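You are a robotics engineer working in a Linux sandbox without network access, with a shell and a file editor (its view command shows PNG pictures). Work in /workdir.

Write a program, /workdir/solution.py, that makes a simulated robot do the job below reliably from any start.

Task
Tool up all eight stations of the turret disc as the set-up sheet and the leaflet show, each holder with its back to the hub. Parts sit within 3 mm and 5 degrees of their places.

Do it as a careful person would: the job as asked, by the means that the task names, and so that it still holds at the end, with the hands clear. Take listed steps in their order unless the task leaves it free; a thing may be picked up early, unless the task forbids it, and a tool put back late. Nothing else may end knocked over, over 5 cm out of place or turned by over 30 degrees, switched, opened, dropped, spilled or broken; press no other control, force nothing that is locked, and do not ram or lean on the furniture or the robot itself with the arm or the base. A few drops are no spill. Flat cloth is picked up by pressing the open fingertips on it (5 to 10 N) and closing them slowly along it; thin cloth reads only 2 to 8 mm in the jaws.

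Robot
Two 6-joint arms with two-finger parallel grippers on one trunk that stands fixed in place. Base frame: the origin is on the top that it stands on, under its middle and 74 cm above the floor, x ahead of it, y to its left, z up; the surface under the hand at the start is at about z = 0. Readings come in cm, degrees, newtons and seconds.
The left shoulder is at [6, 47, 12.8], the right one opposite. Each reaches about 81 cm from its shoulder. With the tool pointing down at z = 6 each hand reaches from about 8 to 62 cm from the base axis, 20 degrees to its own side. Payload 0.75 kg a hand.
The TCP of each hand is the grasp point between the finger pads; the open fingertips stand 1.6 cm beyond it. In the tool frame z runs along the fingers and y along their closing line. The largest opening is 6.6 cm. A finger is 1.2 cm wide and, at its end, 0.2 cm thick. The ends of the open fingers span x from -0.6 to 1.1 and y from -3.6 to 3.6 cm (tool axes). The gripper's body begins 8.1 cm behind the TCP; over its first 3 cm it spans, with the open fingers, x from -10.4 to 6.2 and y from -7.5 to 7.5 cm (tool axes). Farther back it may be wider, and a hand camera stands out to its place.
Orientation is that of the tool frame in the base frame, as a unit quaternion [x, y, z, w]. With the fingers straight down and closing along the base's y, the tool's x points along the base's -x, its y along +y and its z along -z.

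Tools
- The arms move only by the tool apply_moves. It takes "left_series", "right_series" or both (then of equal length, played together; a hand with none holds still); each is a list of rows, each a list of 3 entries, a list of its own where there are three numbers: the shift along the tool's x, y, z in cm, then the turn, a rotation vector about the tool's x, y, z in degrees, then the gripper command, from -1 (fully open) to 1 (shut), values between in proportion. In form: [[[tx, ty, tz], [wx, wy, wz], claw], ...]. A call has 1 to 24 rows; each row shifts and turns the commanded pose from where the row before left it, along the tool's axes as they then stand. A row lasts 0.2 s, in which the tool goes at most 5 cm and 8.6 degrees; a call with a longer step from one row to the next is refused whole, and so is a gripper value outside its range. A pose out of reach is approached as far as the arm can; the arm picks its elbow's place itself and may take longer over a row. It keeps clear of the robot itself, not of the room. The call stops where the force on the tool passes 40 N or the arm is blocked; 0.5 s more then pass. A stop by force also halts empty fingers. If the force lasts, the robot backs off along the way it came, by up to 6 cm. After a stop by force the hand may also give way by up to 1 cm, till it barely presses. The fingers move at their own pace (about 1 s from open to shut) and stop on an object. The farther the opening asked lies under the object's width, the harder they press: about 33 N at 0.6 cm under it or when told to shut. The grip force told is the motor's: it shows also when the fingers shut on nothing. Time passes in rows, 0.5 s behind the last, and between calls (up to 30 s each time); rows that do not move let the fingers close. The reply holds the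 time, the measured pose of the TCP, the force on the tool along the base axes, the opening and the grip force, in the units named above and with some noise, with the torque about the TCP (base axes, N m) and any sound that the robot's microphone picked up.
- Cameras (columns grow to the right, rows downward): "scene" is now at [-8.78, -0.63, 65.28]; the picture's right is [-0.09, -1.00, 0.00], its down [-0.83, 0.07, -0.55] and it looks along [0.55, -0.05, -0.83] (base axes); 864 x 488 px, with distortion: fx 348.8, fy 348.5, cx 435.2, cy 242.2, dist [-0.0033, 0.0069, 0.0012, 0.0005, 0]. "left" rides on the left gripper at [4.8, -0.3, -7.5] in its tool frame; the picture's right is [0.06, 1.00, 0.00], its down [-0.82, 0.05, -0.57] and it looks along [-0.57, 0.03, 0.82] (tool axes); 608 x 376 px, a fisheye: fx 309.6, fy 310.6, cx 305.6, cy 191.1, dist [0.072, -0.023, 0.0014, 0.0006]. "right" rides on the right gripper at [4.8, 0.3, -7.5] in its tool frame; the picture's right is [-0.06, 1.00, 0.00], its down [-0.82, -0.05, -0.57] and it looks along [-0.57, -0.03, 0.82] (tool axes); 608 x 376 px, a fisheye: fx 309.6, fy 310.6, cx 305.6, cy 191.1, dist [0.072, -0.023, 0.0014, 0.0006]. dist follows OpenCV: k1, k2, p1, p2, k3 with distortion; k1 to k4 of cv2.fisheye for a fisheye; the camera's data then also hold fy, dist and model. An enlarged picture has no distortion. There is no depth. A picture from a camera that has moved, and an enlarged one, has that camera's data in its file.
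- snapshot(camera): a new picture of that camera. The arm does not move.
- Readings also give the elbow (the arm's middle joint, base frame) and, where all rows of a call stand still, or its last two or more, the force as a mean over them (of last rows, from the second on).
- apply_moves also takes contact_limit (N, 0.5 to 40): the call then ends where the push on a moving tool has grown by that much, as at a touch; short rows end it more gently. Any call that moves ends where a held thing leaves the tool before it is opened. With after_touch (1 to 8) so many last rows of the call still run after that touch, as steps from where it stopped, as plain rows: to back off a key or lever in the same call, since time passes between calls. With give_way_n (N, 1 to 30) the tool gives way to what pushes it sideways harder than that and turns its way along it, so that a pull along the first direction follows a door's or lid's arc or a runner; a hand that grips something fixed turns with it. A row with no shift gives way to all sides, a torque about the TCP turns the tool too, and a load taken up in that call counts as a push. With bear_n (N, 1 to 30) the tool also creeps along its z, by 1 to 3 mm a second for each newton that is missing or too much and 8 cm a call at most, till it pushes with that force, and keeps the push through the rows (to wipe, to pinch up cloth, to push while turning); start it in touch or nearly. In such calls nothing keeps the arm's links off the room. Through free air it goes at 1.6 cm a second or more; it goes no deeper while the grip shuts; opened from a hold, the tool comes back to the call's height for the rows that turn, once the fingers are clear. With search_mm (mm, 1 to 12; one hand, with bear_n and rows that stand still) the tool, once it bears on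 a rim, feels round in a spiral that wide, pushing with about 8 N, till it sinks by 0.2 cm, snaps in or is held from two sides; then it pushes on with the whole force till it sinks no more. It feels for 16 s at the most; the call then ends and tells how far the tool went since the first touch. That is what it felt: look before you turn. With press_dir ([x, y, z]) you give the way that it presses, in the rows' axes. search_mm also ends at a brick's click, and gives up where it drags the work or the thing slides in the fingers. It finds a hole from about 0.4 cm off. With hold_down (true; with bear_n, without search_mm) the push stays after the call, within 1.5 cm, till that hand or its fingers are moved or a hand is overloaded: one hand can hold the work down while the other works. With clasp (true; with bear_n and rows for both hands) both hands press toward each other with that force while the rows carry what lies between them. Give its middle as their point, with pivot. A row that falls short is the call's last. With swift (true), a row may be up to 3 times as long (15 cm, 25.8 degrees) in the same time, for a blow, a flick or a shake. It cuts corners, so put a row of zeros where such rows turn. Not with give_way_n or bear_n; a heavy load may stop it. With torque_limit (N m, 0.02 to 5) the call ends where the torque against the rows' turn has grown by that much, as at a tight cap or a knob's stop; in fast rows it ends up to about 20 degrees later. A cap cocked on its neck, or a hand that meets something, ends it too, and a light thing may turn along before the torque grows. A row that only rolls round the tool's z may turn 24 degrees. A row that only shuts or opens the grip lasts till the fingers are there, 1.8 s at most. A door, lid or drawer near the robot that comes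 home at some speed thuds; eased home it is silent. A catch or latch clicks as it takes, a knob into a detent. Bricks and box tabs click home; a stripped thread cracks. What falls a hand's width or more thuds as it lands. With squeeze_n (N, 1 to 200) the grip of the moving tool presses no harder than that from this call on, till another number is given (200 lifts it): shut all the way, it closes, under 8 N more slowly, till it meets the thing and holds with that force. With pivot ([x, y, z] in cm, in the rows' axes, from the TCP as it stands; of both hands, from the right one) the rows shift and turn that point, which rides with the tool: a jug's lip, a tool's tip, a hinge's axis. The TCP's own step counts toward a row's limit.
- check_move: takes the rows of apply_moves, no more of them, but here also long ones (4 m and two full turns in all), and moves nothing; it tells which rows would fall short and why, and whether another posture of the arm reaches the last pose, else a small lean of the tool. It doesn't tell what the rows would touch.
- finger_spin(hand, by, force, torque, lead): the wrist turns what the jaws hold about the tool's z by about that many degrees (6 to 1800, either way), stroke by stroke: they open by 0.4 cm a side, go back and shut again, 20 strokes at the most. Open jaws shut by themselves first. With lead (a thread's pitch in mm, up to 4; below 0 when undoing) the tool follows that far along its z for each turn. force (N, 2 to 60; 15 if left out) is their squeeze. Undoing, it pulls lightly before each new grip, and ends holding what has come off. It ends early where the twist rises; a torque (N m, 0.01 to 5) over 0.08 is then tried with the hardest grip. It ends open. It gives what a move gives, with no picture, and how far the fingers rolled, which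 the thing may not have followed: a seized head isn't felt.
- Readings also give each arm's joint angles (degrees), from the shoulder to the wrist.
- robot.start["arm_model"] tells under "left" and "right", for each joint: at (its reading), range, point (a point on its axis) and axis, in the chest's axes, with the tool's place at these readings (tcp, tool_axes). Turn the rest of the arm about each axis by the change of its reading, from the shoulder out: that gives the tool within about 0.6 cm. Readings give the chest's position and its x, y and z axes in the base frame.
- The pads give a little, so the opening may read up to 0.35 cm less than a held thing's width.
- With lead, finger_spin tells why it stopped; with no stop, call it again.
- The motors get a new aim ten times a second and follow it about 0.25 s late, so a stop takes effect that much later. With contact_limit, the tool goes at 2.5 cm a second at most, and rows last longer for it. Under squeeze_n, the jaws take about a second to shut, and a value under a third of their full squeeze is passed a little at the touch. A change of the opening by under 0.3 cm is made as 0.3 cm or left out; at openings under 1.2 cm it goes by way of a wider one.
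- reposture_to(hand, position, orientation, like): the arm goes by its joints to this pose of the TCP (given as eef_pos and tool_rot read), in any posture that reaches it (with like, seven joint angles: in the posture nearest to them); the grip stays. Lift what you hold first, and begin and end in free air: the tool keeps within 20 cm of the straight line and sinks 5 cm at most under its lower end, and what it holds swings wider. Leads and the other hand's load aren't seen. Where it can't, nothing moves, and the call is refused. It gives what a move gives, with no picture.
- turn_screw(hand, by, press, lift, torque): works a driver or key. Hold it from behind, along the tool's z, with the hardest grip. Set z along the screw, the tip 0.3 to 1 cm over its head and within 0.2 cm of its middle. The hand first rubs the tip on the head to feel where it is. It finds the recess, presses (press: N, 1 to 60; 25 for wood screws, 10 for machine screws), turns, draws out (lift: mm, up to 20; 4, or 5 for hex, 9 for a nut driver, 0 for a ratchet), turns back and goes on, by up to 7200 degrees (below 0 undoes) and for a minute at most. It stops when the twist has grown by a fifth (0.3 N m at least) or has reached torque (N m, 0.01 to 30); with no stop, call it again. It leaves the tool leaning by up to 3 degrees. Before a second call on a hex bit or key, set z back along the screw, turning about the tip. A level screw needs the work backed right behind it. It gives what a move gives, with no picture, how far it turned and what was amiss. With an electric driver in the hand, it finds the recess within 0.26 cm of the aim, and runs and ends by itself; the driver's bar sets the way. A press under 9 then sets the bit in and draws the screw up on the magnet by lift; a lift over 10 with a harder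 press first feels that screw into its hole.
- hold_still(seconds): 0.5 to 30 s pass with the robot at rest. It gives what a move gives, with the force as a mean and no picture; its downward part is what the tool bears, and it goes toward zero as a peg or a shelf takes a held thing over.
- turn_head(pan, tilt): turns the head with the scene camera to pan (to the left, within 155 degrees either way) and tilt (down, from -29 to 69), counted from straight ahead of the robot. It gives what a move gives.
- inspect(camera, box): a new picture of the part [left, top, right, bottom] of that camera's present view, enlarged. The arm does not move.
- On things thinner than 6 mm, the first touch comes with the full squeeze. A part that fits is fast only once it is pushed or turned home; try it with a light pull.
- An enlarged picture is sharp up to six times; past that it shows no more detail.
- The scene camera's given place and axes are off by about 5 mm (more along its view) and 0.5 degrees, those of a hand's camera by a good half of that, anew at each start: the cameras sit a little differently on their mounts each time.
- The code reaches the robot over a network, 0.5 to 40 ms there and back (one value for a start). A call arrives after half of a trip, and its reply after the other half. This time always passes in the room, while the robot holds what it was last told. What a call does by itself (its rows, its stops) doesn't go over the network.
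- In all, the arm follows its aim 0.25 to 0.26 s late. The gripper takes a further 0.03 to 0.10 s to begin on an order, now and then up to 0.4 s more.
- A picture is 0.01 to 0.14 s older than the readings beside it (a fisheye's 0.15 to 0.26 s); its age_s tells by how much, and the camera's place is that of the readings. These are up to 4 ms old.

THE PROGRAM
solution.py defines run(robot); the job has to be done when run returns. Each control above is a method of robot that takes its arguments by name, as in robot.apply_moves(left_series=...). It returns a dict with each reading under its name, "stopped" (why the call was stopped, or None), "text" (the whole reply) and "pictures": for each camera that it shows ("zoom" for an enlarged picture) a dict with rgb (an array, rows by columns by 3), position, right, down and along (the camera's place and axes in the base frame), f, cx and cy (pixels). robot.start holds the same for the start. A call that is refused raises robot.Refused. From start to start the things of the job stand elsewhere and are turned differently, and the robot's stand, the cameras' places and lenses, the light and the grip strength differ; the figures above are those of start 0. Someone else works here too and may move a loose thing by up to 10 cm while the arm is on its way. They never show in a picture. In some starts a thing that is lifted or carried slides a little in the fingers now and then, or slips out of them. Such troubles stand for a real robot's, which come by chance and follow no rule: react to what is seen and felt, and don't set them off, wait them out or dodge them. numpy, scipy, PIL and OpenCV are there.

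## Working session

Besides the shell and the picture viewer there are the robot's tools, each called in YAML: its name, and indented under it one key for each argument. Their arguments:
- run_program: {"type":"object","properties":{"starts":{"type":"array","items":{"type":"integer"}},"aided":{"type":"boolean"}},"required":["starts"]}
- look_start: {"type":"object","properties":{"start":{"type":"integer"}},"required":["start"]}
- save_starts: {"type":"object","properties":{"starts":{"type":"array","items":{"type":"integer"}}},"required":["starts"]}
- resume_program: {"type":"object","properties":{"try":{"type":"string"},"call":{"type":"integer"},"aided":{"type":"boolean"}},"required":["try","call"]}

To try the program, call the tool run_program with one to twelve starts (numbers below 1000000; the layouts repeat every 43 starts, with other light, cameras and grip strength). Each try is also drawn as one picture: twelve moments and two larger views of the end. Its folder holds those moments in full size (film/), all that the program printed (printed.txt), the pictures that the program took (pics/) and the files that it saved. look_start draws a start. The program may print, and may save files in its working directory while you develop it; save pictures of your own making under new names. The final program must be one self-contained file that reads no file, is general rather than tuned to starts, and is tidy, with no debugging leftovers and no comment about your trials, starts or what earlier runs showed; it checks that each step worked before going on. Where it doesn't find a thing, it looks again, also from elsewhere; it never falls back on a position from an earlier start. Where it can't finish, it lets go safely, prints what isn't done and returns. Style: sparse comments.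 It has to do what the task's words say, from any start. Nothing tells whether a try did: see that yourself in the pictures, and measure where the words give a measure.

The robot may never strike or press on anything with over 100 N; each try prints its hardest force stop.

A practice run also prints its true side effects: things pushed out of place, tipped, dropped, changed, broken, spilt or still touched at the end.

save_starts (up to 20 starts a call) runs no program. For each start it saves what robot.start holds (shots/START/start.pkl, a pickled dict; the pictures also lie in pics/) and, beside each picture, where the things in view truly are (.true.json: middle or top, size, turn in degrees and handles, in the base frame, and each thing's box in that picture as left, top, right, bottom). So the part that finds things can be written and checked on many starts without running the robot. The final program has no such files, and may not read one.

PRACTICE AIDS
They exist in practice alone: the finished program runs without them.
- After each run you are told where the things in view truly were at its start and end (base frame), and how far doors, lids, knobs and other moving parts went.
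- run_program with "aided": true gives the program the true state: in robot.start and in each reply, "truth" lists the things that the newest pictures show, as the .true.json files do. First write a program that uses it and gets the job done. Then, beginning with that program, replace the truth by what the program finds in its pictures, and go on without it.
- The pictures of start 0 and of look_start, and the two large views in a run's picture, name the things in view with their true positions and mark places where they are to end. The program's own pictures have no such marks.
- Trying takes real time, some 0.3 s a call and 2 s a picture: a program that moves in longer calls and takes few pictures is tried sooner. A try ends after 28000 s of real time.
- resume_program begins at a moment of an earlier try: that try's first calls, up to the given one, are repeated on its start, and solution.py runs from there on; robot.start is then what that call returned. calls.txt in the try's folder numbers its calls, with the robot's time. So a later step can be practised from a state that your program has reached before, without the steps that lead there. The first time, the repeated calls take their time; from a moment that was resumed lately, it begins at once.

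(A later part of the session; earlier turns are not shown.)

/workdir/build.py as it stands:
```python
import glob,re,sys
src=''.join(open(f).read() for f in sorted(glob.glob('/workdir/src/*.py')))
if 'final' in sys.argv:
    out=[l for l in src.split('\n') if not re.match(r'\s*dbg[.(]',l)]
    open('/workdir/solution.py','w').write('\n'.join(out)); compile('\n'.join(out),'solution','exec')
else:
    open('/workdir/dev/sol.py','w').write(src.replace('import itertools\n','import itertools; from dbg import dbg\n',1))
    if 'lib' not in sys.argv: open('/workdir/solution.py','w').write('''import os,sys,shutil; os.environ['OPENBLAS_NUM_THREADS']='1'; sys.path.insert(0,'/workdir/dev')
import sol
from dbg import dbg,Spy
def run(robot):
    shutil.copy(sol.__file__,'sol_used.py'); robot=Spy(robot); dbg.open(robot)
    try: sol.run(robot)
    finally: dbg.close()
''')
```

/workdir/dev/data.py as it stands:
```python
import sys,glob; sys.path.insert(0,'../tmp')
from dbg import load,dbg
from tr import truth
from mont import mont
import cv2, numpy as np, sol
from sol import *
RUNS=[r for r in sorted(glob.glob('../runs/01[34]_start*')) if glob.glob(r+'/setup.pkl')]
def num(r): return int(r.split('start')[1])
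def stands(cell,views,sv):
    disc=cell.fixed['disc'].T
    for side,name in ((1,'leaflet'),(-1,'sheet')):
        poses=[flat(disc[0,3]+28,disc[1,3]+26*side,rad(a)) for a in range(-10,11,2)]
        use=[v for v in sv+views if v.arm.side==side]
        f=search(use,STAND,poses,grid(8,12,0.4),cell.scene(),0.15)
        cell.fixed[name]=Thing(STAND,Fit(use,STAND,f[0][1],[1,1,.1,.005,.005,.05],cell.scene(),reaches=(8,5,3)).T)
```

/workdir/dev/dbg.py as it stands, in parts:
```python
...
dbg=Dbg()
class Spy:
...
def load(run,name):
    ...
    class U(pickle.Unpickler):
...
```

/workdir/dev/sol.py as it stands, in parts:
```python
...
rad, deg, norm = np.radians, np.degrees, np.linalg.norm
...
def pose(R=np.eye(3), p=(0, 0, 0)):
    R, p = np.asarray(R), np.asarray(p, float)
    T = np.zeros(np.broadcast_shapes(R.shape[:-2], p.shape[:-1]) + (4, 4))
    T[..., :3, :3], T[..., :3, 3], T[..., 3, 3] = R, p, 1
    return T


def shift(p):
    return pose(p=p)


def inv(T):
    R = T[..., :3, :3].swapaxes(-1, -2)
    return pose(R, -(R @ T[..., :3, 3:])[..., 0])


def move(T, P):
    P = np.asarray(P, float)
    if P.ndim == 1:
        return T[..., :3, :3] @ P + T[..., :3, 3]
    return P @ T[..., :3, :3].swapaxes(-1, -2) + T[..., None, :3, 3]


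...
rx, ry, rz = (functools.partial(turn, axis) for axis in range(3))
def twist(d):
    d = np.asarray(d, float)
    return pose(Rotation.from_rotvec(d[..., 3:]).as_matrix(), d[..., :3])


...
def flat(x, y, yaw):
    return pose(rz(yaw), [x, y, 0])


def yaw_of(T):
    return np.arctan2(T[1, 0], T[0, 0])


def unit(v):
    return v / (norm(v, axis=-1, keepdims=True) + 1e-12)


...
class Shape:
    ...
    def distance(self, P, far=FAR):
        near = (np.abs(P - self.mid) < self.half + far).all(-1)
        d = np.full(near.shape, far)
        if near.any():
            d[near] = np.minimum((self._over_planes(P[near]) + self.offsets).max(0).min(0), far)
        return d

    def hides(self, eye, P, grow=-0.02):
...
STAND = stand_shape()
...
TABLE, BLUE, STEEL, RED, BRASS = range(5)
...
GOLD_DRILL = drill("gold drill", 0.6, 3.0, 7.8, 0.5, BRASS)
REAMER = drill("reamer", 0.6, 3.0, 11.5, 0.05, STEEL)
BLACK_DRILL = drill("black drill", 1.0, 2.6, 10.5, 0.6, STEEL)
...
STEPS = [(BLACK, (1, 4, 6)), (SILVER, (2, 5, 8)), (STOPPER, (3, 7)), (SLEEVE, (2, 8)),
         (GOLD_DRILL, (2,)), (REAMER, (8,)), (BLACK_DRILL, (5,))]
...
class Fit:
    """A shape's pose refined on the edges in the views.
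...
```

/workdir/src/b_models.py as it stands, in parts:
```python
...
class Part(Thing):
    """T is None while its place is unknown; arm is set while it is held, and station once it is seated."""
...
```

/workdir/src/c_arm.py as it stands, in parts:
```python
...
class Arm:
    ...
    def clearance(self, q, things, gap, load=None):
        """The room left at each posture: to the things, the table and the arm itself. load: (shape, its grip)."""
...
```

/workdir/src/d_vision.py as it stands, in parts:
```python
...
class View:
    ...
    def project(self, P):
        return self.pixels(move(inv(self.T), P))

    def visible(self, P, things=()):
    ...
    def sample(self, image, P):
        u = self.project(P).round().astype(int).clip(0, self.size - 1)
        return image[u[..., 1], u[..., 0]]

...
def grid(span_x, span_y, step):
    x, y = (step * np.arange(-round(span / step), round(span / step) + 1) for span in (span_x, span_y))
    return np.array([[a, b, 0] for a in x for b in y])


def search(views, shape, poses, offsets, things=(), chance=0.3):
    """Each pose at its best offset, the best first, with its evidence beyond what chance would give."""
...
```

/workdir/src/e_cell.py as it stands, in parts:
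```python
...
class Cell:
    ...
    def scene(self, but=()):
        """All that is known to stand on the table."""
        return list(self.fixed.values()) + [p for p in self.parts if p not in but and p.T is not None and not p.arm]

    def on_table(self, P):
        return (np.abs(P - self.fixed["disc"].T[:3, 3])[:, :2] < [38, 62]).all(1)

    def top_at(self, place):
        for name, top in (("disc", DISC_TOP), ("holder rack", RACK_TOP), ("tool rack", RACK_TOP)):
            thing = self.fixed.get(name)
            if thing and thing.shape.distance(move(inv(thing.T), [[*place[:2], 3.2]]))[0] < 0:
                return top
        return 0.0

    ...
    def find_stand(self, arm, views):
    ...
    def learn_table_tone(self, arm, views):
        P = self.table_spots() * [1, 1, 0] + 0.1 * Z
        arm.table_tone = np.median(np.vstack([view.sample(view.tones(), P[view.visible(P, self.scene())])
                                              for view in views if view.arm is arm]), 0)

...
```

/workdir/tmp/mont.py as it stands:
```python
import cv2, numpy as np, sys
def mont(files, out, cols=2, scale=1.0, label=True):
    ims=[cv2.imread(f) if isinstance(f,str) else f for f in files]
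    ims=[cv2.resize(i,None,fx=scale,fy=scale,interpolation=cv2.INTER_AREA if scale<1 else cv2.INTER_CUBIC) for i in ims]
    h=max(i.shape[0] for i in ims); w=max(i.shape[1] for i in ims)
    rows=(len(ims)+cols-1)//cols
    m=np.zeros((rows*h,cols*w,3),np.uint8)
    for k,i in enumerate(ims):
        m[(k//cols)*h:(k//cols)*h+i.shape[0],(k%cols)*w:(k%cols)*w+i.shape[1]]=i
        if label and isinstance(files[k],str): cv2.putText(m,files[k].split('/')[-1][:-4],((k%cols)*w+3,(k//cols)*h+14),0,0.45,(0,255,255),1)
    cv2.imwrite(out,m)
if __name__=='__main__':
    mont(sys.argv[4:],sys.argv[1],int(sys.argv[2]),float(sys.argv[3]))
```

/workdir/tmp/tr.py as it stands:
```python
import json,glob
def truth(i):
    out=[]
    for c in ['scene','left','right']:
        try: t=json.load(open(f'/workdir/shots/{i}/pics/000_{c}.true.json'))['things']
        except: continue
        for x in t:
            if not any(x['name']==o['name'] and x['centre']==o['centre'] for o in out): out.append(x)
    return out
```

View /workdir/start0/pics/000_scene.png

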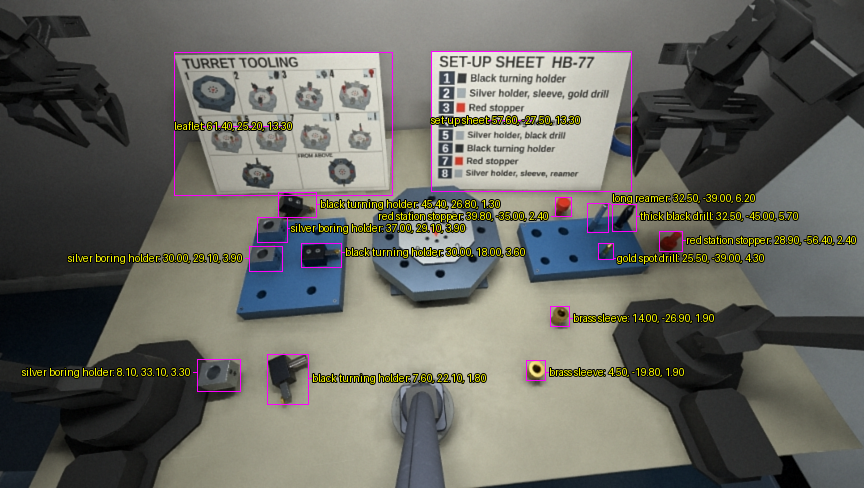

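```bash
cd /workdir; python3 -c "
import sys; sys.path.insert(0,'tmp')
from tr import truth
for t in truth(16): print({k:v for k,v in t.items() if k!='box'})
"; cat dev/t_plan.py; ls runs runs/014_start0 | head -60; cat tmp/pl1.txt
```

```text
{'name': 'black turning holder', 'centre': [21.8, 22.0, 3.4], 'size': [7.6, 3.6, 6.0], 'yaw': 14.0, 'tilt': 159, 'foot_top_z': [0.0, 6.9]}
{'name': 'black turning holder', 'centre': [27.7, 58.3, 1.8], 'size': [7.6, 3.6, 6.0], 'yaw': -165.0, 'tilt': 90, 'foot_top_z': [0.0, 3.6]}
{'name': 'black turning holder', 'centre': [42.3, 25.3, 1.8], 'size': [7.6, 3.6, 6.0], 'yaw': -143.0, 'tilt': 90, 'foot_top_z': [0.0, 3.6]}
{'name': 'silver boring holder', 'centre': [3.4, 28.0, 3.3], 'size': [4.4, 3.6, 6.6], 'yaw': -108.0, 'tilt': 0, 'foot_top_z': [0.0, 6.6]}
{'name': 'silver boring holder', 'centre': [30.0, 44.1, 3.9], 'size': [4.4, 3.6, 6.6], 'yaw': -90.0, 'tilt': 0, 'foot_top_z': [0.6, 7.2]}
{'name': 'silver boring holder', 'centre': [46.8, 36.6, 3.3], 'size': [4.4, 3.6, 6.6], 'yaw': 55.0, 'tilt': 0, 'foot_top_z': [0.0, 6.6]}
{'name': 'red station stopper', 'centre': [40.4, -35.7, 2.4], 'size': [3.0, 3.0, 4.8], 'yaw': 154.0, 'tilt': 0, 'foot_top_z': [0.0, 4.8]}
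{'name': 'red station stopper', 'centre': [39.6, -23.9, 2.4], 'size': [3.0, 3.0, 4.8], 'yaw': -96.0, 'tilt': 0, 'foot_top_z': [0.0, 4.8]}
{'name': 'brass sleeve', 'centre': [13.0, -7.7, 1.9], 'size': [2.7, 2.7, 3.8], 'yaw': -176.0, 'tilt': 0, 'foot_top_z': [0.0, 3.8]}
{'name': 'brass sleeve', 'centre': [40.8, -12.3, 1.9], 'size': [2.7, 2.7, 3.8], 'yaw': 9.0, 'tilt': 0, 'foot_top_z': [0.0, 3.8]}
{'name': 'gold spot drill', 'centre': [25.5, -24.0, 4.3], 'size': [1.2, 1.2, 7.8], 'yaw': -90.0, 'tilt': 0, 'foot_top_z': [0.4, 8.2]}
{'name': 'long reamer', 'centre': [32.5, -24.0, 6.2], 'size': [1.2, 1.2, 11.5], 'yaw': -90.0, 'tilt': 0, 'foot_top_z': [0.4, 11.9]}
{'name': 'thick black drill', 'centre': [32.5, -30.0, 5.7], 'size': [2.0, 2.0, 10.5], 'yaw': -90.0, 'tilt': 0, 'foot_top_z': [0.4, 10.9]}
{'name': 'set-up sheet', 'centre': [58.9, -12.3, 13.3], 'size': [42.0, 19.3, 26.5], 'yaw': -87.0, 'tilt': 0, 'foot_top_z': [0.0, 26.5]}
{'name': 'leaflet', 'centre': [62.1, 33.0, 13.3], 'size': [42.0, 19.3, 26.5], 'yaw': -90.0, 'tilt': 0, 'foot_top_z': [0.0, 26.5]}
from data import *
import time,pickle
import os; SIDE=int(os.environ.get("SIDE",1))
OFF={'black':[2,0,0.15],'silver':[.4,0,.37],'red':[0,0,-.5],'brass':[0,0,-.65]}
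class FakeRobot:
    start=pickle.load(open('../shots/0/start.pkl','rb'))
def world(n):
    tr=truth(n); cell=Cell(FakeRobot); cell.unknown=[]; cell.parts=[]
    ream=[t for t in tr if t['name']=='long reamer'][0]['centre']; d=np.array([ream[0]-0.5,ream[1]+34])
    cell.fixed['disc']=Thing(DISC,flat(*d,0)); cell.fixed['holder rack']=Thing(HOLDER_RACK,flat(*(d+[-2,29]),0)); cell.fixed['tool rack']=Thing(TOOL_RACK,flat(*(d+[-3,-31]),0))
    cell.fixed['leaflet']=Thing(STAND,flat(d[0]+25,d[1]+24,0))
    cell.walls=[Thing(WALL,flat(0,d[1]+y,0)) for y in (-91,91)]
    for t in tr:
        k=t['name'].split()[0]; c=np.array(t['centre']); yaw=rad(t['yaw']); tilt=t['tilt']
        if t['name'] in('leaflet','set-up sheet'): cell.fixed[t['name']]=Thing(STAND,flat(*c[:2],yaw+np.pi/2))
        elif k in OFF:
            kind={'black':BLACK,'silver':SILVER,'red':STOPPER,'brass':SLEEVE}[k]
            if k=='black' and tilt==90: R=rx(np.pi/2*SIDE*(1 if int(c[0]*10)%2 else -1)) if c[2]<3 else ry(-np.pi/2)
            elif tilt==159: R=ry(rad(21))@rx(np.pi)
            else: R=ry(rad(tilt))
            T=pose(rz(yaw)@R,c)@shift(-np.array(OFF[k]))
            low=move(T,kind.shape.skin)[:,2].min()
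            cell.parts.append(Part(kind,shift(max(0,-low)*Z)@T))
        elif k in('gold','long','thick'):
            kind={'gold':GOLD_DRILL,'long':REAMER,'thick':BLACK_DRILL}[k]; cell.parts.append(Part(kind,shift([*c[:2],0.4+kind.depth])))
    return cell
def desc(h): 
    return f"{h.arm.name[0]}{h.width:.1f}"
if __name__=='__main__':
  dbg.quiet='v' not in sys.argv
  for n in [int(a) for a in sys.argv[1:] if a!='v']:
    cell=world(n); pl=Planner(cell); t0=time.time(); stacks={k:[] for k in range(1,9)}; out=[]
    for kind,numbers in STEPS:
        numbers=list(numbers)
        while numbers:
            parts=[p for p in cell.parts if p.kind is kind and not p.station]
            if not parts: break
            seats={k:(stacks[k][-1].T@stacks[k][-1].kind.mouth if stacks[k] else cell.fixed['disc'].T@station(k)) for k in numbers}
            part,k=pl.choose(parts,seats); plan=pl.plan(part,pl.picks(part),Goal(cell,part,seats[k],k))
            s=f"{k}:{plan.cost:.0f}"+(f"({desc(plan.first)}>{desc(plan.meeting.hold)})" if plan.meeting else 'P' if plan.goal and not plan.goal.station else '')
            if plan.cost>=100: s+=f"!!{part.centre.round()}n{len(pl.picks(part))}"
            out.append(s); part.T=seats[k]; part.station=k; stacks[k].append(part); numbers.remove(k)
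        out.append('|')
    print(n,cell.fixed['disc'].T[:2,3].round(),f'{time.time()-t0:.0f}s',*out,flush=True)
runs:
002_start1
005_start0
006_start0
007_start0
008_start0
009_start0
009_start43
009_start86
010_start0
011_start0
012_start0
013_start0
013_start1
013_start10
013_start16
013_start19
013_start2
014_start14
014_start16
014_start21
014_start30
014_start40
014_start5
015_start16
016_start0
017_start0
018_start0
6 [ 37. -10.] 91s 4:4 1:5(l1.6>r3.6) 6:7(l1.6>r3.6) | 8:1 2:6P 5:7P | 3:1 7:2 | 2:2 8:2 | 2:0 | 8:0 | 5:0 |
8 [ 37. -10.] 84s 4:4 1:5(l3.6>r1.2) 6:5(l1.6>r3.6) | 8:1 2:7P 5:8P | 3:1 7:2 | 8:2 2:3 | 2:0 | 8:0 | 5:0 |
11 [ 37. -10.] 92s 4:4 6:7(l3.0>r3.6) 1:7(l3.6>r1.2) | 8:1 2:6P 5:8P | 7:2 3:100!![ 22. -13.   2.]n0 | 8:2 2:2 | 2:0 | 8:0 | 5:0 |ls: cannot access 'runs/014_start0': No such file or directory
```

```bash
cd /workdir; cat > src/f_finder.py <<'EOF'


# ---------------------------------------------------------------- finding the parts

SURE = 7.0  # the least worth of a match that is believed
Match = collections.namedtuple("Match", "worth kind T")


class Finder:
    """Finds parts in a set of views, by their colours and their edges."""

    def __init__(self, cell, views, but=()):
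        self.cell, self.views, self.things = cell, views, cell.scene(but)
        self.racks = [cell.fixed["holder rack"], cell.fixed["tool rack"]]

    def votes(self, view, P, hue):
        """1 where the view shows that hue, -1 where it shows bare table or rack, 0 where it can't tell."""
        votes = np.zeros(len(P))
        seen = view.visible(P, self.things)
        hues, eye = view.sample(view.hues, P[seen]), view.T[:3, 3]
        behind = eye + (P[seen] - eye) * (eye[2] - 0.1) / np.maximum(eye[2] - P[seen, 2:], 0.1)
        alike = [t for t in self.things if t not in self.racks and (t.kind.hue if isinstance(t, Part) else STEEL) == hue]
        plain = view.visible(behind, alike) & self.cell.on_table(behind) if len(behind) else True
        votes[seen] = 1.0 * ((hues == hue) & plain) - (hues <= BLUE)
        return votes

    def blobs(self, hue, centre, spans, most):
        """The places where the views agree on something of that hue."""
        P = grid(*spans, 0.7) + centre * [1, 1, 0]
        shape = [len(np.unique(P[:, axis])) for axis in (0, 1)]
        levels = []
        for z in (0.7, 1.7, 3.3, 5, 8.3):
            votes = np.array([self.votes(view, P + z * Z, hue) for view in self.views])
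            total = (votes > 0).sum(0) ** 0.5 - (votes < 0).sum(0)
            levels.append(cv2.blur(total.clip(0).reshape(shape), (3, 3)).ravel())
        strength, found = np.max(levels, 0) + 0.2 * np.sum(levels, 0), []
        while len(found) < most and strength.max() > 0.6:
            found.append(P[strength.argmax()])
            strength[norm(P - found[-1], axis=1) < 3.2] = 0
        return found

    def judge(self, kind, place):
        """The best views of the place, the things near it, and a function that fits and rates a part there."""
        P = grid(2, 2, 1) + place
        clear = np.array([view.visible(P, self.things).mean() / norm(view.T[:3, 3] - place) for view in self.views])
        views = [self.views[i] for i in np.argsort(-clear)[:3] if clear[i] > 0.3 * clear.max()]
        near = [t for t in self.things if t.shape.distance(move(inv(t.T), place[None]), 30)[0] < 25]
        patches = []
        for view in views:
            eye = view.T[:3, 3]
            ray = unit(place - eye)
            across = unit(np.cross(ray, view.T[:3, 1]))
            P = place + grid(6, 6, 0.3) @ [across, np.cross(ray, across), ray]
            votes = self.votes(view, P, kind.hue)
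            votes = np.maximum(2 * votes, 0.5 * votes) if kind.is_drill else votes  # drills are thin, and they mirror
            patches.append((eye, eye + 2 * (P[votes != 0] - eye), votes[votes != 0] * 0.09))

        def rate(T, spread):
            fit = Fit(views, kind.shape, T, spread, near, reaches=(7, 5, 3))
            back = inv(fit.T)
            area = sum(votes @ kind.shape.hides(move(back, eye), move(back, P)) for eye, P, votes in patches)
            edges = fit.count * kind.shape.step * (fit.score - 0.2)
            return Match((0.5 * area + edges) / max(1, len(views)) ** 0.5, kind, fit.T)

        return views, near, rate

    def match(self, kind, place):
        """The likeliest pose of such a part near the place."""
        views, near, rate = self.judge(kind, place * [1, 1, 0] + (self.cell.top_at(place) + 3) * Z)
        if not views:
            return Match(0, kind, None)
        tops = {self.cell.top_at(place + step) for step in grid(2, 2, 2)}
        poses = [shift(place * [1, 1, 0] + z * Z) @ T for z in tops for T in kind.rests]
        starts = search(views, kind.shape, poses, grid(2.4, 2.4, 0.3), near)[:10]
        holes = [hole for hole in self.cell.holes(kind) if norm((hole - place)[:2]) < 4]
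        poses = [pose(rz(rad(yaw)), hole) for hole in holes for yaw in range(0, 360, 360 if kind.is_round else 10)]
        starts += search(views, kind.shape, poses, grid(0.3, 0.3, 0.3), near)[:4]
        level = best_match(rate(T, [0.4, 0.4, 0.15, 0.03, 0.03, 0.15]) for _, T in starts)
        about = shift(move(level.T, kind.shape.mid))
        poses = [about @ twist([0, 0, z, *rad(tilt) * rz(rad(way))[:, 0]]) @ inv(about) @ level.T
                 for z in (-0.4, 0.3, 1) for tilt in (8, 20) for way in range(0, 360, 45)]
        starts = search(views, kind.shape, poses, grid(1.2, 1.2, 0.3), near)[:3] + [(0, level.T)]
        leaning = best_match(rate(T, [0.4] * 3 + [0.15] * 3) for _, T in starts)
        best = leaning if 0.9 * leaning.worth > level.worth else level
        dbg("    match", kind.name, place[:2], len(views), round(best.worth, 1), describe(kind, best.T))
        return best

    def rated(self, kind, T):
        return self.judge(kind, move(T, kind.shape.mid))[2](T, [0.2, 0.2, 0.1, 0.02, 0.02, 0.03])

    def accept(self, matches, wanted):
        """Takes matches for the wanted kinds, the best first; what one explains can't bear out another."""
        found = []
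        while matches and best_match(matches).worth > SURE:
            best = best_match(matches)
            matches = [match for match in matches if match.worth > SURE and match is not best
                       and clearance(match.kind.shape, match.T[None], best.kind.shape, best.T)[0] > -0.4]
            self.things.append(Part(best.kind, best.T))
            centre = self.things[-1].centre
            matches = [self.rated(match.kind, match.T) if norm(move(match.T, match.kind.shape.mid) - centre) < 9
                       else match for match in matches]
            if best.kind in wanted:
                wanted.remove(best.kind)
                found.append(best)
        return found

    def parts(self, kinds, centre, spans):
        """Up to one match for each entry of kinds."""
        wanted = list(kinds)
        found = self.accept([self.rated(kind, shift(hole)) for kind in kinds if kind.is_drill
                             for hole in self.cell.holes(kind) if (np.abs(hole - centre)[:2] < spans).all()], wanted)
        matches = []
        for hue in (STEEL, RED, BRASS):
            alike = [kind for kind in wanted if kind.hue == hue]
            for place in self.blobs(hue, centre, spans, len(alike) + 4) if alike else []:
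                matches += [self.match(kind, place) for kind in dict.fromkeys(alike)]
        return found + self.accept(matches, wanted)


def best_match(matches):
    return max(matches, key=lambda match: match.worth)


def describe(kind, T):
    return f"at {move(T, kind.shape.mid).round(1)}, leaning {deg(np.arccos(T[2, 2])):.0f}, turned {deg(yaw_of(T)):.0f}"
EOF
cat > dev/t_det.py <<'EOF'
from data import *
import time,pickle
OFF={'black':[2,0,0.15],'silver':[.4,0,.37],'red':[0,0,-.5],'brass':[0,0,-.65]}
NAME={GOLD_DRILL:'gold',REAMER:'long',BLACK_DRILL:'thick'}
def compare(parts,cell,n):
    tr=truth(n%43); out=[]
    for p in parts:
        k=NAME.get(p.kind,p.kind.name.split()[0]); c=move(p.T,OFF.get(k,p.kind.shape.mid)); T=[t for t in tr if t['name'].startswith(k)]
        if not T: out.append(f'{k[:3]} {p.worth:.0f}?'); continue
        t=min(T,key=lambda t:norm(c-t['centre']))
        dy=(deg(yaw_of(p.T))-t['yaw']+180)%360-180; dt=deg(np.arccos(p.T[2,2]))-t['tilt']
        bad=norm(c-t['centre'])>1.0 or abs(dt)>6 or (abs(dy)>8 and not p.kind.is_round and t['centre'][2]<3.7 and t['tilt']!=0)
        out.append(f"{k[:3]} {p.worth:.0f}"+(f" !!{(c-t['centre']).round(1)} dt{dt:.0f} dy{dy:.0f} t{t['tilt']}" if bad else ' flip' if abs(dy)>8 and not p.kind.is_round else ''))
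    return out
if __name__=='__main__':
  sel=[int(a) for a in sys.argv[1:] if a!='v']; dbg.quiet='v' not in sys.argv
  for r in RUNS:
    if sel and num(r) not in sel: continue
    cell,views,sv=load(r,'setup'); t0=time.time(); cell.parts=[]
    for a in cell.arms: cell.find_stand(a,sv+views)
    for a in cell.arms: cell.learn_table_tone(a,views)
    kinds=[k for k,ns in STEPS for _ in ns]
    parts=Finder(cell,views).parts(kinds,cell.fixed['disc'].T[:3,3]-[6,0,0],(32,60))
    print(num(r),len(parts),f'{time.time()-t0:.0f}s',' | '.join(compare(parts,cell,num(r))),flush=True)
EOF
python3 build.py lib; cd dev; export OPENBLAS_NUM_THREADS=1; (python3 t_det.py 0 1 2 5 10 > ../tmp/d1.txt 2>&1 &) ; python3 t_det.py 14 16 19 21 30 40; sleep 3; cat ../tmp/d1.txt
```

```text
19 13 28s thi 23 | lon 14 | gol 8 | bla 59 | sil 48 | bla 46 | bla 44 flip | sil 40 | sil 33 | bra 21 | red 19 | bra 16 | red 8
14 13 30s thi 20 | gol 11 | lon 8 | bla 60 | bla 50 | sil 40 | sil 40 | bla 37 | sil 27 | red 26 | red 25 | bra 22 | bra 21
16 13 30s thi 17 | lon 14 | gol 12 | bla 54 | bla 53 | sil 44 | bla 38 | sil 33 | red 25 | red 24 | bra 20 | sil 16 | bra 15
21 12 37s thi 21 | bla 52 | bla 45 | sil 40 | bla 40 | sil 33 | sil 29 | bra 21 | red 19 | red 18 | bra 12 | lon 8 !![ 27.8 -25.7  -5.6] dt90 dy41 t0
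30 13 28s thi 26 | lon 14 | gol 9 | sil 52 | bla 48 | bla 47 | bla 44 | sil 43 | sil 35 | red 31 | bra 29 | red 23 | bra 23
40 13 28s thi 25 | lon 15 | gol 11 | bla 38 | sil 36 | bla 32 | sil 29 | sil 28 | red 27 | bla 26 | red 25 | bra 25 | bra 20
0 13 33s thi 27 | lon 13 | gol 8 | bla 55 | bla 55 | bla 45 | sil 45 | sil 32 | sil 26 | red 26 | red 24 | bra 23 | bra 21
1 12 24s thi 17 | lon 12 | gol 8 | bla 41 | bla 30 | bla 26 !![-0.7  0.1 -0.8] dt-3 dy1 t90 | sil 24 | sil 22 | sil 25 | red 21 | bra 15 | bra 12
10 13 28s thi 23 !![ 0.8  0.8 -0. ] dt0 dy90 t0 | lon 13 | gol 10 !![ 0.8  0.7 -0. ] dt0 dy90 t0 | bla 53 !![-0.1  1.  -0.1] dt-0 dy2 t90 | sil 43 | bla 42 | sil 41 | bla 38 !![-0.1  1.  -0.2] dt-0 dy2 t90 | red 28 | red 25 | bra 22 | sil 22 !![ 1.6 14.6 -1.6] dt90 dy38 t0 | bra 20
2 12 25s thi 14 | lon 9 | bla 51 | sil 39 | bla 36 | bla 29 | red 28 | bra 22 | red 22 | bra 18 | sil 16 !![ 2.6 -6.6 -1.4] dt89 dy-153 t0 | sil 11 !![-0.1 -9.4 -0. ] dt1 dy0 t0
5 13 26s thi 22 !![-0.6 -0.9 -0. ] dt0 dy90 t0 | lon 12 | gol 9 | bla 52 | sil 43 | sil 44 | bla 43 | bla 41 | sil 24 | red 23 | bra 21 | red 20 | bra 19
```

```bash
cd /workdir/dev; export OPENBLAS_NUM_THREADS=1; cat > show.py <<'EOF'
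from data import *
def crop(view,c,r=5,size=220,draw=()):
    u=view.project(np.array([c],float))[0]; h=int(view.f*r/norm(view.T[:3,3]-c))
    if not((u>0).all() and (u<view.size).all()): return None
    k=size/(2*h); M=np.array([[k,0,size/2-k*u[0]],[0,k,size/2-k*u[1]]])
    im=cv2.warpAffine(view.rgb[:,:,::-1].copy(),M,(size,size),flags=cv2.INTER_LINEAR)
    for shape,T in draw:
        for p in view.edges(shape,T)[1]: cv2.circle(im,tuple((M@[*p,1]).round().astype(int)),0,(0,255,0),-1)
    return im
if __name__=='__main__':
    ims=[]
    for a in sys.argv[1:]:
        n,x,y,z=map(float,a.split(','))
        r=[r for r in RUNS if num(r)==n][0]; cell,views,sv=load(r,'setup')
        c=[i for i in (crop(v,np.array([x,y,z]),7) for v in views) if i is not None][:5]
        ims+=c+[np.zeros((220,220,3),np.uint8)]*(5-len(c))
    mont(ims,'../tmp/m.png',5)
EOF
python3 - <<'EOF'
from data import *
for n in (1,2,10,21):
    print(n,[(t['name'][:4],t['centre'],t['tilt']) for t in truth(n) if t['name'][:3] in('sil','red','gol')])
EOF
(python3 t_det.py v 2 > ../tmp/d1.txt &) ; python3 t_det.py v 10 | grep -i 'silver'; sleep 2; grep -i 'silver\|gold' ../tmp/d1.txt
```

```text
1 [('silv', [28.0, 34.1, 3.9], 0), ('silv', [35.0, 34.1, 3.9], 0), ('silv', [42.0, 34.1, 3.9], 0), ('red ', [23.0, -18.0, 2.4], 0), ('red ', [39.0, -17.3, 2.4], 0), ('gold', [30.5, -34.0, 4.3], 0)]
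2 [('silv', [4.1, 19.1, 3.3], 0), ('silv', [30.0, 39.1, 3.9], 0), ('silv', [37.0, 39.1, 3.9], 0), ('red ', [19.6, -14.0, 1.5], 90), ('red ', [40.2, -10.1, 2.4], 0), ('gold', [25.5, -29.0, 4.3], 0)]
10 [('silv', [17.8, 36.4, 2.2], 90), ('silv', [35.0, 34.1, 3.9], 0), ('silv', [50.7, 13.9, 3.3], 0), ('red ', [21.0, -15.2, 2.4], 0), ('red ', [19.6, -9.2, 2.4], 0), ('gold', [30.5, -34.0, 4.3], 0)]
21 [('silv', [12.1, 31.1, 3.3], 0), ('silv', [35.0, 44.1, 3.9], 0), ('silv', [51.5, 31.9, 3.3], 0), ('red ', [49.9, -7.7, 2.4], 0), ('red ', [19.6, -24.2, 2.4], 180), ('gold', [30.5, -24.0, 4.3], 0)]
    match silver holder [53.66 28.  ] 3 33.7 at [52.3 28.5  1.7], leaning 90, turned 106
    match silver holder [51.56 14.7 ] 3 42.7 at [50.7 14.8  3.2], leaning 0, turned 70
    match silver holder [17.96 30.8 ] 3 17.8 at [20.1 30.5  1.8], leaning 89, turned -140
    match silver holder [34.76 33.6 ] 3 40.9 at [34.6 34.8  3.8], leaning 1, turned -89
    match silver holder [34.06 26.6 ] 3 25.8 at [34.7 25.3  6.4], leaning 176, turned -89
    match silver holder [19.36 36.4 ] 3 15.7 at [17.3 36.7  2.1], leaning 91, turned 175
    match silver holder [52.96 31.5 ] 3 33.6 at [55.8 29.3  1.3], leaning 101, turned 104
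    match silver holder [34.76 23.1 ] 3 19.1 at [34.7 25.3  6.8], leaning 179, turned -90
    match silver holder [34.76 37.1 ] 3 41.4 at [34.6 34.8  3.8], leaning 1, turned -89
    match silver holder [ 63.46 -56.  ] 2 -3.5 at [ 66.4 -56.    1.7], leaning 87, turned -45
    match silver holder [49.11 50.52] 3 25.0 at [48.6 48.6  2.8], leaning 93, turned 88
    match silver holder [51.21 56.12] 3 16.4 at [49.8 53.7  2.2], leaning 90, turned -64
    match silver holder [ 5.71 12.72] 3 29.8 at [ 6.7 12.6  1.8], leaning 89, turned -121
    match silver holder [37.21 40.02] 3 38.7 at [36.8 39.2  4. ], leaning 0, turned -90
    match silver holder [29.51 29.52] 3 24.3 at [29.8 29.7  3.9], leaning 1, turned -90
    match silver holder [30.21 53.32] 3 16.0 at [29.2 53.7  3.3], leaning 92, turned -143
    match silver holder [53.31 59.62] 2 17.2 at [54.8 57.2  3.3], leaning 0, turned -79
    match silver holder [56.11 57.52] 2 17.9 at [55.6 58.1  3.3], leaning 0, turned 97
    match silver holder [51.91 52.62] 3 22.2 at [48.5 48.8  3.3], leaning 98, turned -52
    match silver holder [45.61 49.12] 3 16.6 at [47.4 49.3  3.2], leaning 179, turned -101
    match gold drill [ 44.21 -26.48] 3 16.0 at [ 44.2 -26.3   3.2], leaning 22, turned -2
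    match gold drill [14.81  1.52] 3 8.2 at [14.6  1.   3.9], leaning 0, turned -0
    match gold drill [16.21 -1.98] 3 7.7 at [14.6  0.6  3.4], leaning 7, turned -0
```

```bash
cd /workdir/dev; export OPENBLAS_NUM_THREADS=1; python3 show.py 2,4.1,19.1,3 2,52,55,2 10,18,34,2 21,33,-24,6 1,39,-17.3,2.4
```

```text
(no output)
```

View /workdir/tmp/m.png

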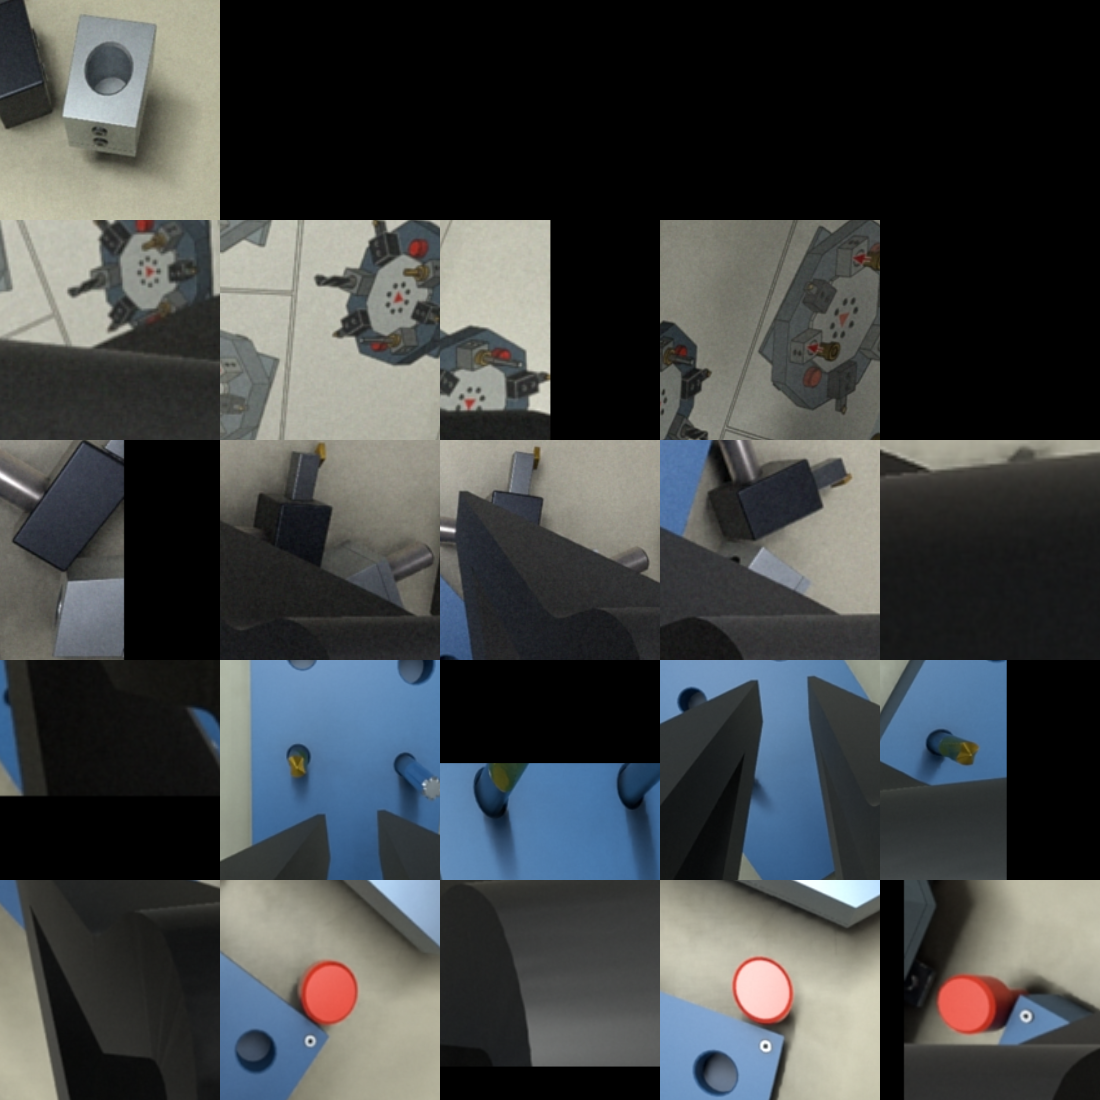

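```bash
cd /workdir/dev; export OPENBLAS_NUM_THREADS=1; cat > t_st2.py <<'EOF'
from data import *
for r in RUNS:
    cell,views,sv=load(r,'setup'); cell.parts=[]; out=[]
    for a,nm in zip(cell.arms,('leaflet','set-up sheet')):
        ok=cell.find_stand(a,sv+views); t=[t for t in truth(num(r)) if t['name']==nm][0]
        T=cell.fixed[a.name+' stand'].T
        out+=[ok,(T[:2,3]-t['centre'][:2]).round(1),round(deg(yaw_of(T))-t['yaw']-90),(np.array(t['centre'][:2])-cell.fixed['disc'].T[:2,3]).round()]
    print(num(r),*out,len(views))
EOF
python3 t_st2.py; python3 - <<'EOF'
from data import *
a=[]
for n in range(43):
    tr=truth(n); ream=[t for t in tr if t['name']=='long reamer'][0]['centre']; d=np.array([ream[0]-0.5,ream[1]+34])
    a.append([[*(np.array(t['centre'][:2])-d),t['yaw']+90,nm=='leaflet'] for nm in('leaflet','set-up sheet') for t in tr if t['name']==nm])
a=np.array([x for y in a for x in y])
for k in (1,0): print(a[a[:,3]==k].min(0),a[a[:,3]==k].max(0),(a[:,3]==k).sum())
EOF
```

```text
0 True [ 0.8 -0.7] -1 [29. 31.] True [ 0.2 -0.7] 0 [ 25. -22.] 20
1 True [-0.3  0.3] 0 [30. 26.] True [-0.2 -0. ] 0 [ 25. -24.] 20
10 True [0.3 1.4] 2 [29. 23.] True [1.  1.3] 1 [ 27. -24.] 20
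[23.7 19.9 -3.   1. ] [30.6 31.  14.   1. ] 37
[ 23.7 -27.6 -10.    0. ] [ 30.  -20.6   7.    0. ] 43Traceback (most recent call last):
  File "/workdir/dev/t_st2.py", line 5, in <module>
    ok=cell.find_stand(a,sv+views); t=[t for t in truth(num(r)) if t['name']==nm][0]
                                      ~~~~~~~~~~~~~~~~~~~~~~~~~~~~~~~~~~~~~~~~~~~^^^
IndexError: list index out of range
```

```bash
cd /workdir/dev; export OPENBLAS_NUM_THREADS=1; python3 - <<'EOF'
from data import *
print([n for n in range(43) if not any(t['name']=='leaflet' for t in truth(n))])
r=[r for r in RUNS if num(r)==2][0]; cell,views,sv=load(r,'setup'); cell.parts=[]; dbg.quiet=False
cell.find_stand(cell.arms[0],sv+views); print(cell.fixed['disc'].T[:2,3])
v=sv[0]; im=v.rgb[:,:,::-1].copy()
for p in v.edges(STAND,cell.fixed['left stand'].T)[1]: cv2.circle(im,tuple(p.round().astype(int)),2,(0,255,0),-1)
s=cv2.imread('../shots/2/pics/000_scene.png')
mont([cv2.resize(im,None,fx=488/im.shape[0],fy=488/im.shape[0]),s],'../tmp/m.png',2,0.7)
EOF
```

```text
[2, 3, 11, 19, 25, 29]
  stand 0.31 336 [55.75 27.42]
[32.01  5.02]
```

View /workdir/tmp/m.png

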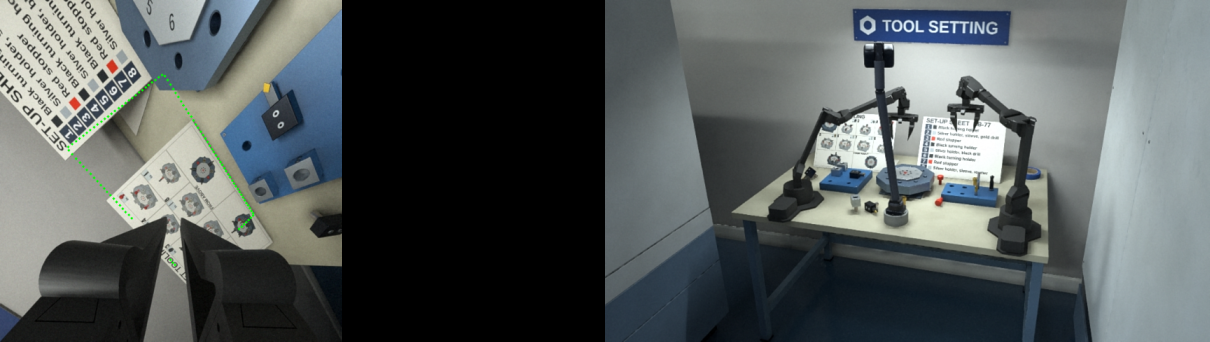

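```bash
cd /workdir/dev; export OPENBLAS_NUM_THREADS=1; cat > t_st2.py <<'EOF'
from data import *
import time
for r in RUNS:
    cell,views,sv=load(r,'setup'); cell.parts=[]; out=[]
    for a,nm in zip(cell.arms,('leaflet','set-up sheet')):
        t0=time.time()
        vs=[v for v in sv+views if v.arm is a]
        x,y=cell.fixed['disc'].T[:2,3]+[28,32*a.side]
        poses=[flat(x,y+dy,rad(yaw)) for yaw in range(-20,21,2) for dy in (-14,0,14)]
        f=search(vs,STAND,poses,grid(9,7,0.4),cell.scene(),0.15)
        c=[]
        for e,T in f:
            if all(norm(T[:2,3]-U[:2,3])>3 for _,U in c) and len(c)<3: c.append((e,T))
        fits=[Fit(vs,STAND,T,[1,1,0.1,0.005,0.005,0.05],cell.scene(),reaches=(8,5,3)) for e,T in c]
        t=[t for t in truth(num(r)) if t['name']==nm]
        print(num(r),nm[:4],t and (t[0]['centre'][:2],t[0]['yaw']+90),*[f"{e:.0f}/{F.score:.2f}/{F.count} {F.T[:2,3].round()} {deg(yaw_of(F.T)):.0f};" for (e,T),F in zip(c,fits)],f'{time.time()-t0:.1f}s')
EOF
python3 t_st2.py
```

```text
0 leaf ([61.4, 25.2], -3.0) 171/0.34/271 [63. 25.] -2; 118/0.39/236 [61. 13.] -4; 94/0.31/214 [63. 39.] -2; 0.9s
0 set- ([57.6, -27.5], -6.0) 125/0.38/251 [ 58. -28.] -6; 90/0.32/283 [ 57. -33.] -7; 90/0.23/261 [ 61. -31.] -18; 0.8s
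1 leaf ([66.3, 26.1], 1.0) 141/0.40/271 [66. 26.] 1; 119/0.30/277 [66. 17.] 1; 79/0.25/234 [66. 39.] 0; 0.9s
1 set- ([61.4, -24.3], -2.0) 97/0.26/245 [ 61. -25.] -2; 69/0.21/220 [ 65. -26.] 1; 49/0.21/183 [ 70. -31.] 16; 0.7s
10 leaf ([66.6, 23.3], 0.0) 146/0.35/264 [67. 25.] 2; 110/0.24/248 [67. 16.] -4; 78/0.31/221 [66. 45.] 1; 0.7s
10 set- ([64.4, -22.9], -1.0) 171/0.46/307 [ 65. -22.] -0; 114/0.24/291 [ 69. -24.] -12; 64/0.25/313 [ 65. -38.] -0; 0.8s
19 leaf [] 177/0.58/275 [62. 33.] 4; 135/0.32/267 [63. 23.] 7; 83/0.17/277 [62. 26.] 18; 0.7s
19 set- ([62.0, -14.0], 0.0) 110/0.54/146 [ 63. -14.] -0; 64/0.26/229 [ 62. -29.] -0; 59/0.21/144 [ 66. -15.] 6; 0.7s
2 leaf [] 153/0.44/305 [55. 39.] 3; 135/0.30/339 [56. 27.] 2; 116/0.47/256 [55. 50.] 3; 0.9s
2 set- ([58.3, -16.8], 0.0) 129/0.48/258 [ 59. -17.] -0; 108/0.40/259 [ 59. -21.] -0; 97/0.25/239 [ 62. -19.] -12; 0.7s
14 leaf ([61.8, 18.3], 1.0) 131/0.43/214 [63. 18.] 1; 70/0.18/235 [62. 26.] 5; 68/0.23/180 [60.  9.] -17; 0.7s
14 set- ([56.9, -29.3], 4.0) 146/0.52/284 [ 57. -29.] 4; 84/0.22/245 [ 61. -30.] -2; 79/0.36/262 [ 58. -44.] 4; 0.7s
16 leaf ([62.1, 33.0], 0.0) 135/0.43/230 [62. 33.] -0; 126/0.35/276 [62. 24.] -2; 84/0.20/244 [63. 22.] 10; 0.7s
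16 set- ([58.9, -12.3], 3.0) 122/0.40/232 [ 59. -12.] 3; 102/0.30/250 [ 59. -16.] 3; 93/0.27/204 [ 63. -14.] -10; 0.7s
21 leaf ([66.0, 36.3], 2.0) 139/0.40/250 [67. 28.] 2; 137/0.50/222 [67. 37.] 2; 74/0.19/234 [69. 26.] 11; 0.7s
21 set- ([65.5, -14.0], 0.0) 129/0.57/213 [ 67. -14.] -0; 110/0.37/215 [ 67. -18.] 1; 87/0.25/193 [ 71. -16.] -12; 0.6s
30 leaf ([59.8, 36.0], 4.0) 125/0.35/252 [60. 37.] 4; 99/0.26/322 [60. 29.] 4; 91/0.16/337 [61. 18.] 0; 0.9s
30 set- ([60.3, -21.7], 4.0) 151/0.48/266 [ 60. -22.] 4; 138/0.47/266 [ 61. -27.] 5; 106/0.27/219 [ 65. -24.] 7; 0.8s
40 leaf ([61.3, 23.6], 2.0) 165/0.37/282 [62. 24.] 3; 120/0.23/273 [62. 12.] -2; 80/0.30/192 [61. 45.] 3; 0.8s
40 set- ([58.7, -26.2], 1.0) 118/0.45/224 [ 59. -26.] 1; 91/0.28/200 [ 64. -27.] -2; 64/0.32/218 [ 59. -41.] 1; 0.7s
5 leaf ([67.0, 23.4], -2.0) 128/0.46/256 [68. 22.] -3; 103/0.27/242 [67. 12.] -6; 102/0.35/219 [68. 31.] -3; 0.8s
5 set- ([60.9, -23.8], 1.0) 127/0.38/289 [ 61. -25.] 0; 119/0.30/282 [ 65. -25.] 2; 77/0.19/229 [ 69. -15.] -20; 0.7s
```

```bash
cd /workdir/dev; export OPENBLAS_NUM_THREADS=1; cat > t_st2.py <<'EOF'
from data import *
import time
def contrast(views,T,things):
    P=STAND.marks[:,:3]; mid=P.mean(0); n=unit(np.cross(STAND.marks[:,3:6],[-26.5,0,9.65])); n*=np.sign(((P-mid)*n).sum(1))[:,None]
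    tot=np.zeros(len(P)); cnt=np.zeros(len(P))
    for v in views:
        a,b=move(T,P-0.45*n),move(T,P+0.45*n); seen=v.visible(a,things)&v.visible(b,things)
        d=(v.sample(v.log,a).astype(float)-v.sample(v.log,b)).mean(1)/4000
        tot+=seen*np.clip(d/0.12,-1,1); cnt+=seen
    return (tot/np.maximum(cnt,1)).sum()
for r in RUNS:
    cell,views,sv=load(r,'setup'); cell.parts=[]; out=[]
    for a,nm in zip(cell.arms,('leaflet','set-up sheet')):
        t0=time.time()
        vs=[v for v in sv+views if v.arm is a]
        x,y=cell.fixed['disc'].T[:2,3]+[28,32*a.side]
        poses=[flat(x,y+dy,rad(yaw)) for yaw in range(-20,21,2) for dy in (-16,-8,0,8,16)]
        f=search(vs,STAND,poses,grid(9,4,0.4),cell.scene(),0.15)
        c=[]
        for e,T in f:
            if all(norm(T[:2,3]-U[:2,3])>3 for _,U in c) and len(c)<3: c.append((e,T))
        fits=[Fit(vs,STAND,T,[1,1,0.1,0.005,0.005,0.05],cell.scene(),reaches=(8,5,3)) for e,T in c]
        t=[t for t in truth(num(r)) if t['name']==nm]
        print(num(r),nm[:4],t and (t[0]['centre'][:2]),*[f"{e:.0f}/{contrast(vs,F.T,cell.scene()):.0f} {F.T[:2,3].round()};" for (e,T),F in zip(c,fits)])
EOF
python3 t_st2.py
```

```text
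0 leaf [61.4, 25.2] 171/53 [63. 25.]; 134/27 [63. 36.]; 124/28 [62. 15.];
0 set- [57.6, -27.5] 145/73 [ 58. -28.]; 102/22 [ 61. -29.]; 96/33 [ 57. -34.];
1 leaf [66.3, 26.1] 158/64 [66. 26.]; 109/6 [66. 17.]; 93/23 [66. 34.];
1 set- [61.4, -24.3] 112/27 [ 61. -24.]; 83/16 [ 61. -28.]; 73/12 [ 64. -26.];
10 leaf [66.6, 23.3] 153/67 [67. 25.]; 128/18 [67. 17.]; 109/32 [66. 34.];
10 set- [64.4, -22.9] 201/71 [ 65. -22.]; 132/40 [ 65. -27.]; 122/39 [ 66. -19.];
19 leaf [] 190/71 [62. 33.]; 152/23 [62. 23.]; 111/27 [61. 41.];
19 set- [62.0, -14.0] 121/26 [ 63. -14.]; 93/13 [ 62. -18.]; 86/3 [63. -3.];
2 leaf [] 153/49 [55. 39.]; 149/20 [56. 27.]; 118/20 [57. 18.];
2 set- [58.3, -16.8] 128/65 [ 59. -17.]; 106/15 [ 59. -23.]; 102/28 [ 62. -19.];
14 leaf [61.8, 18.3] 150/67 [63. 18.]; 106/21 [63. 10.]; 89/29 [63. 26.];
14 set- [56.9, -29.3] 158/55 [ 57. -29.]; 128/47 [ 58. -35.]; 90/37 [ 57. -22.];
16 leaf [62.1, 33.0] 147/41 [62. 24.]; 147/57 [62. 33.]; 91/31 [62. 41.];
16 set- [58.9, -12.3] 132/22 [ 59. -12.]; 96/15 [ 59. -18.]; 95/3 [ 63. -14.];
21 leaf [66.0, 36.3] 143/60 [67. 37.]; 135/4 [67. 28.]; 97/-5 [68. 23.];
21 set- [65.5, -14.0] 142/79 [ 67. -14.]; 117/45 [ 67. -18.]; 102/46 [ 70. -16.];
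30 leaf [59.8, 36.0] 125/30 [60. 37.]; 106/33 [60. 33.]; 95/17 [57. 24.];
30 set- [60.3, -21.7] 159/68 [ 60. -22.]; 138/42 [ 61. -27.]; 106/-2 [ 65. -24.];
40 leaf [61.3, 23.6] 177/60 [62. 24.]; 137/32 [62. 14.]; 116/24 [61. 32.];
40 set- [58.7, -26.2] 128/66 [ 59. -26.]; 86/37 [ 59. -32.]; 84/22 [ 64. -27.];
5 leaf [67.0, 23.4] 158/64 [68. 22.]; 107/34 [67. 13.]; 104/18 [68. 30.];
5 set- [60.9, -23.8] 132/43 [ 61. -25.]; 132/57 [ 65. -25.]; 100/29 [ 61. -29.];
```

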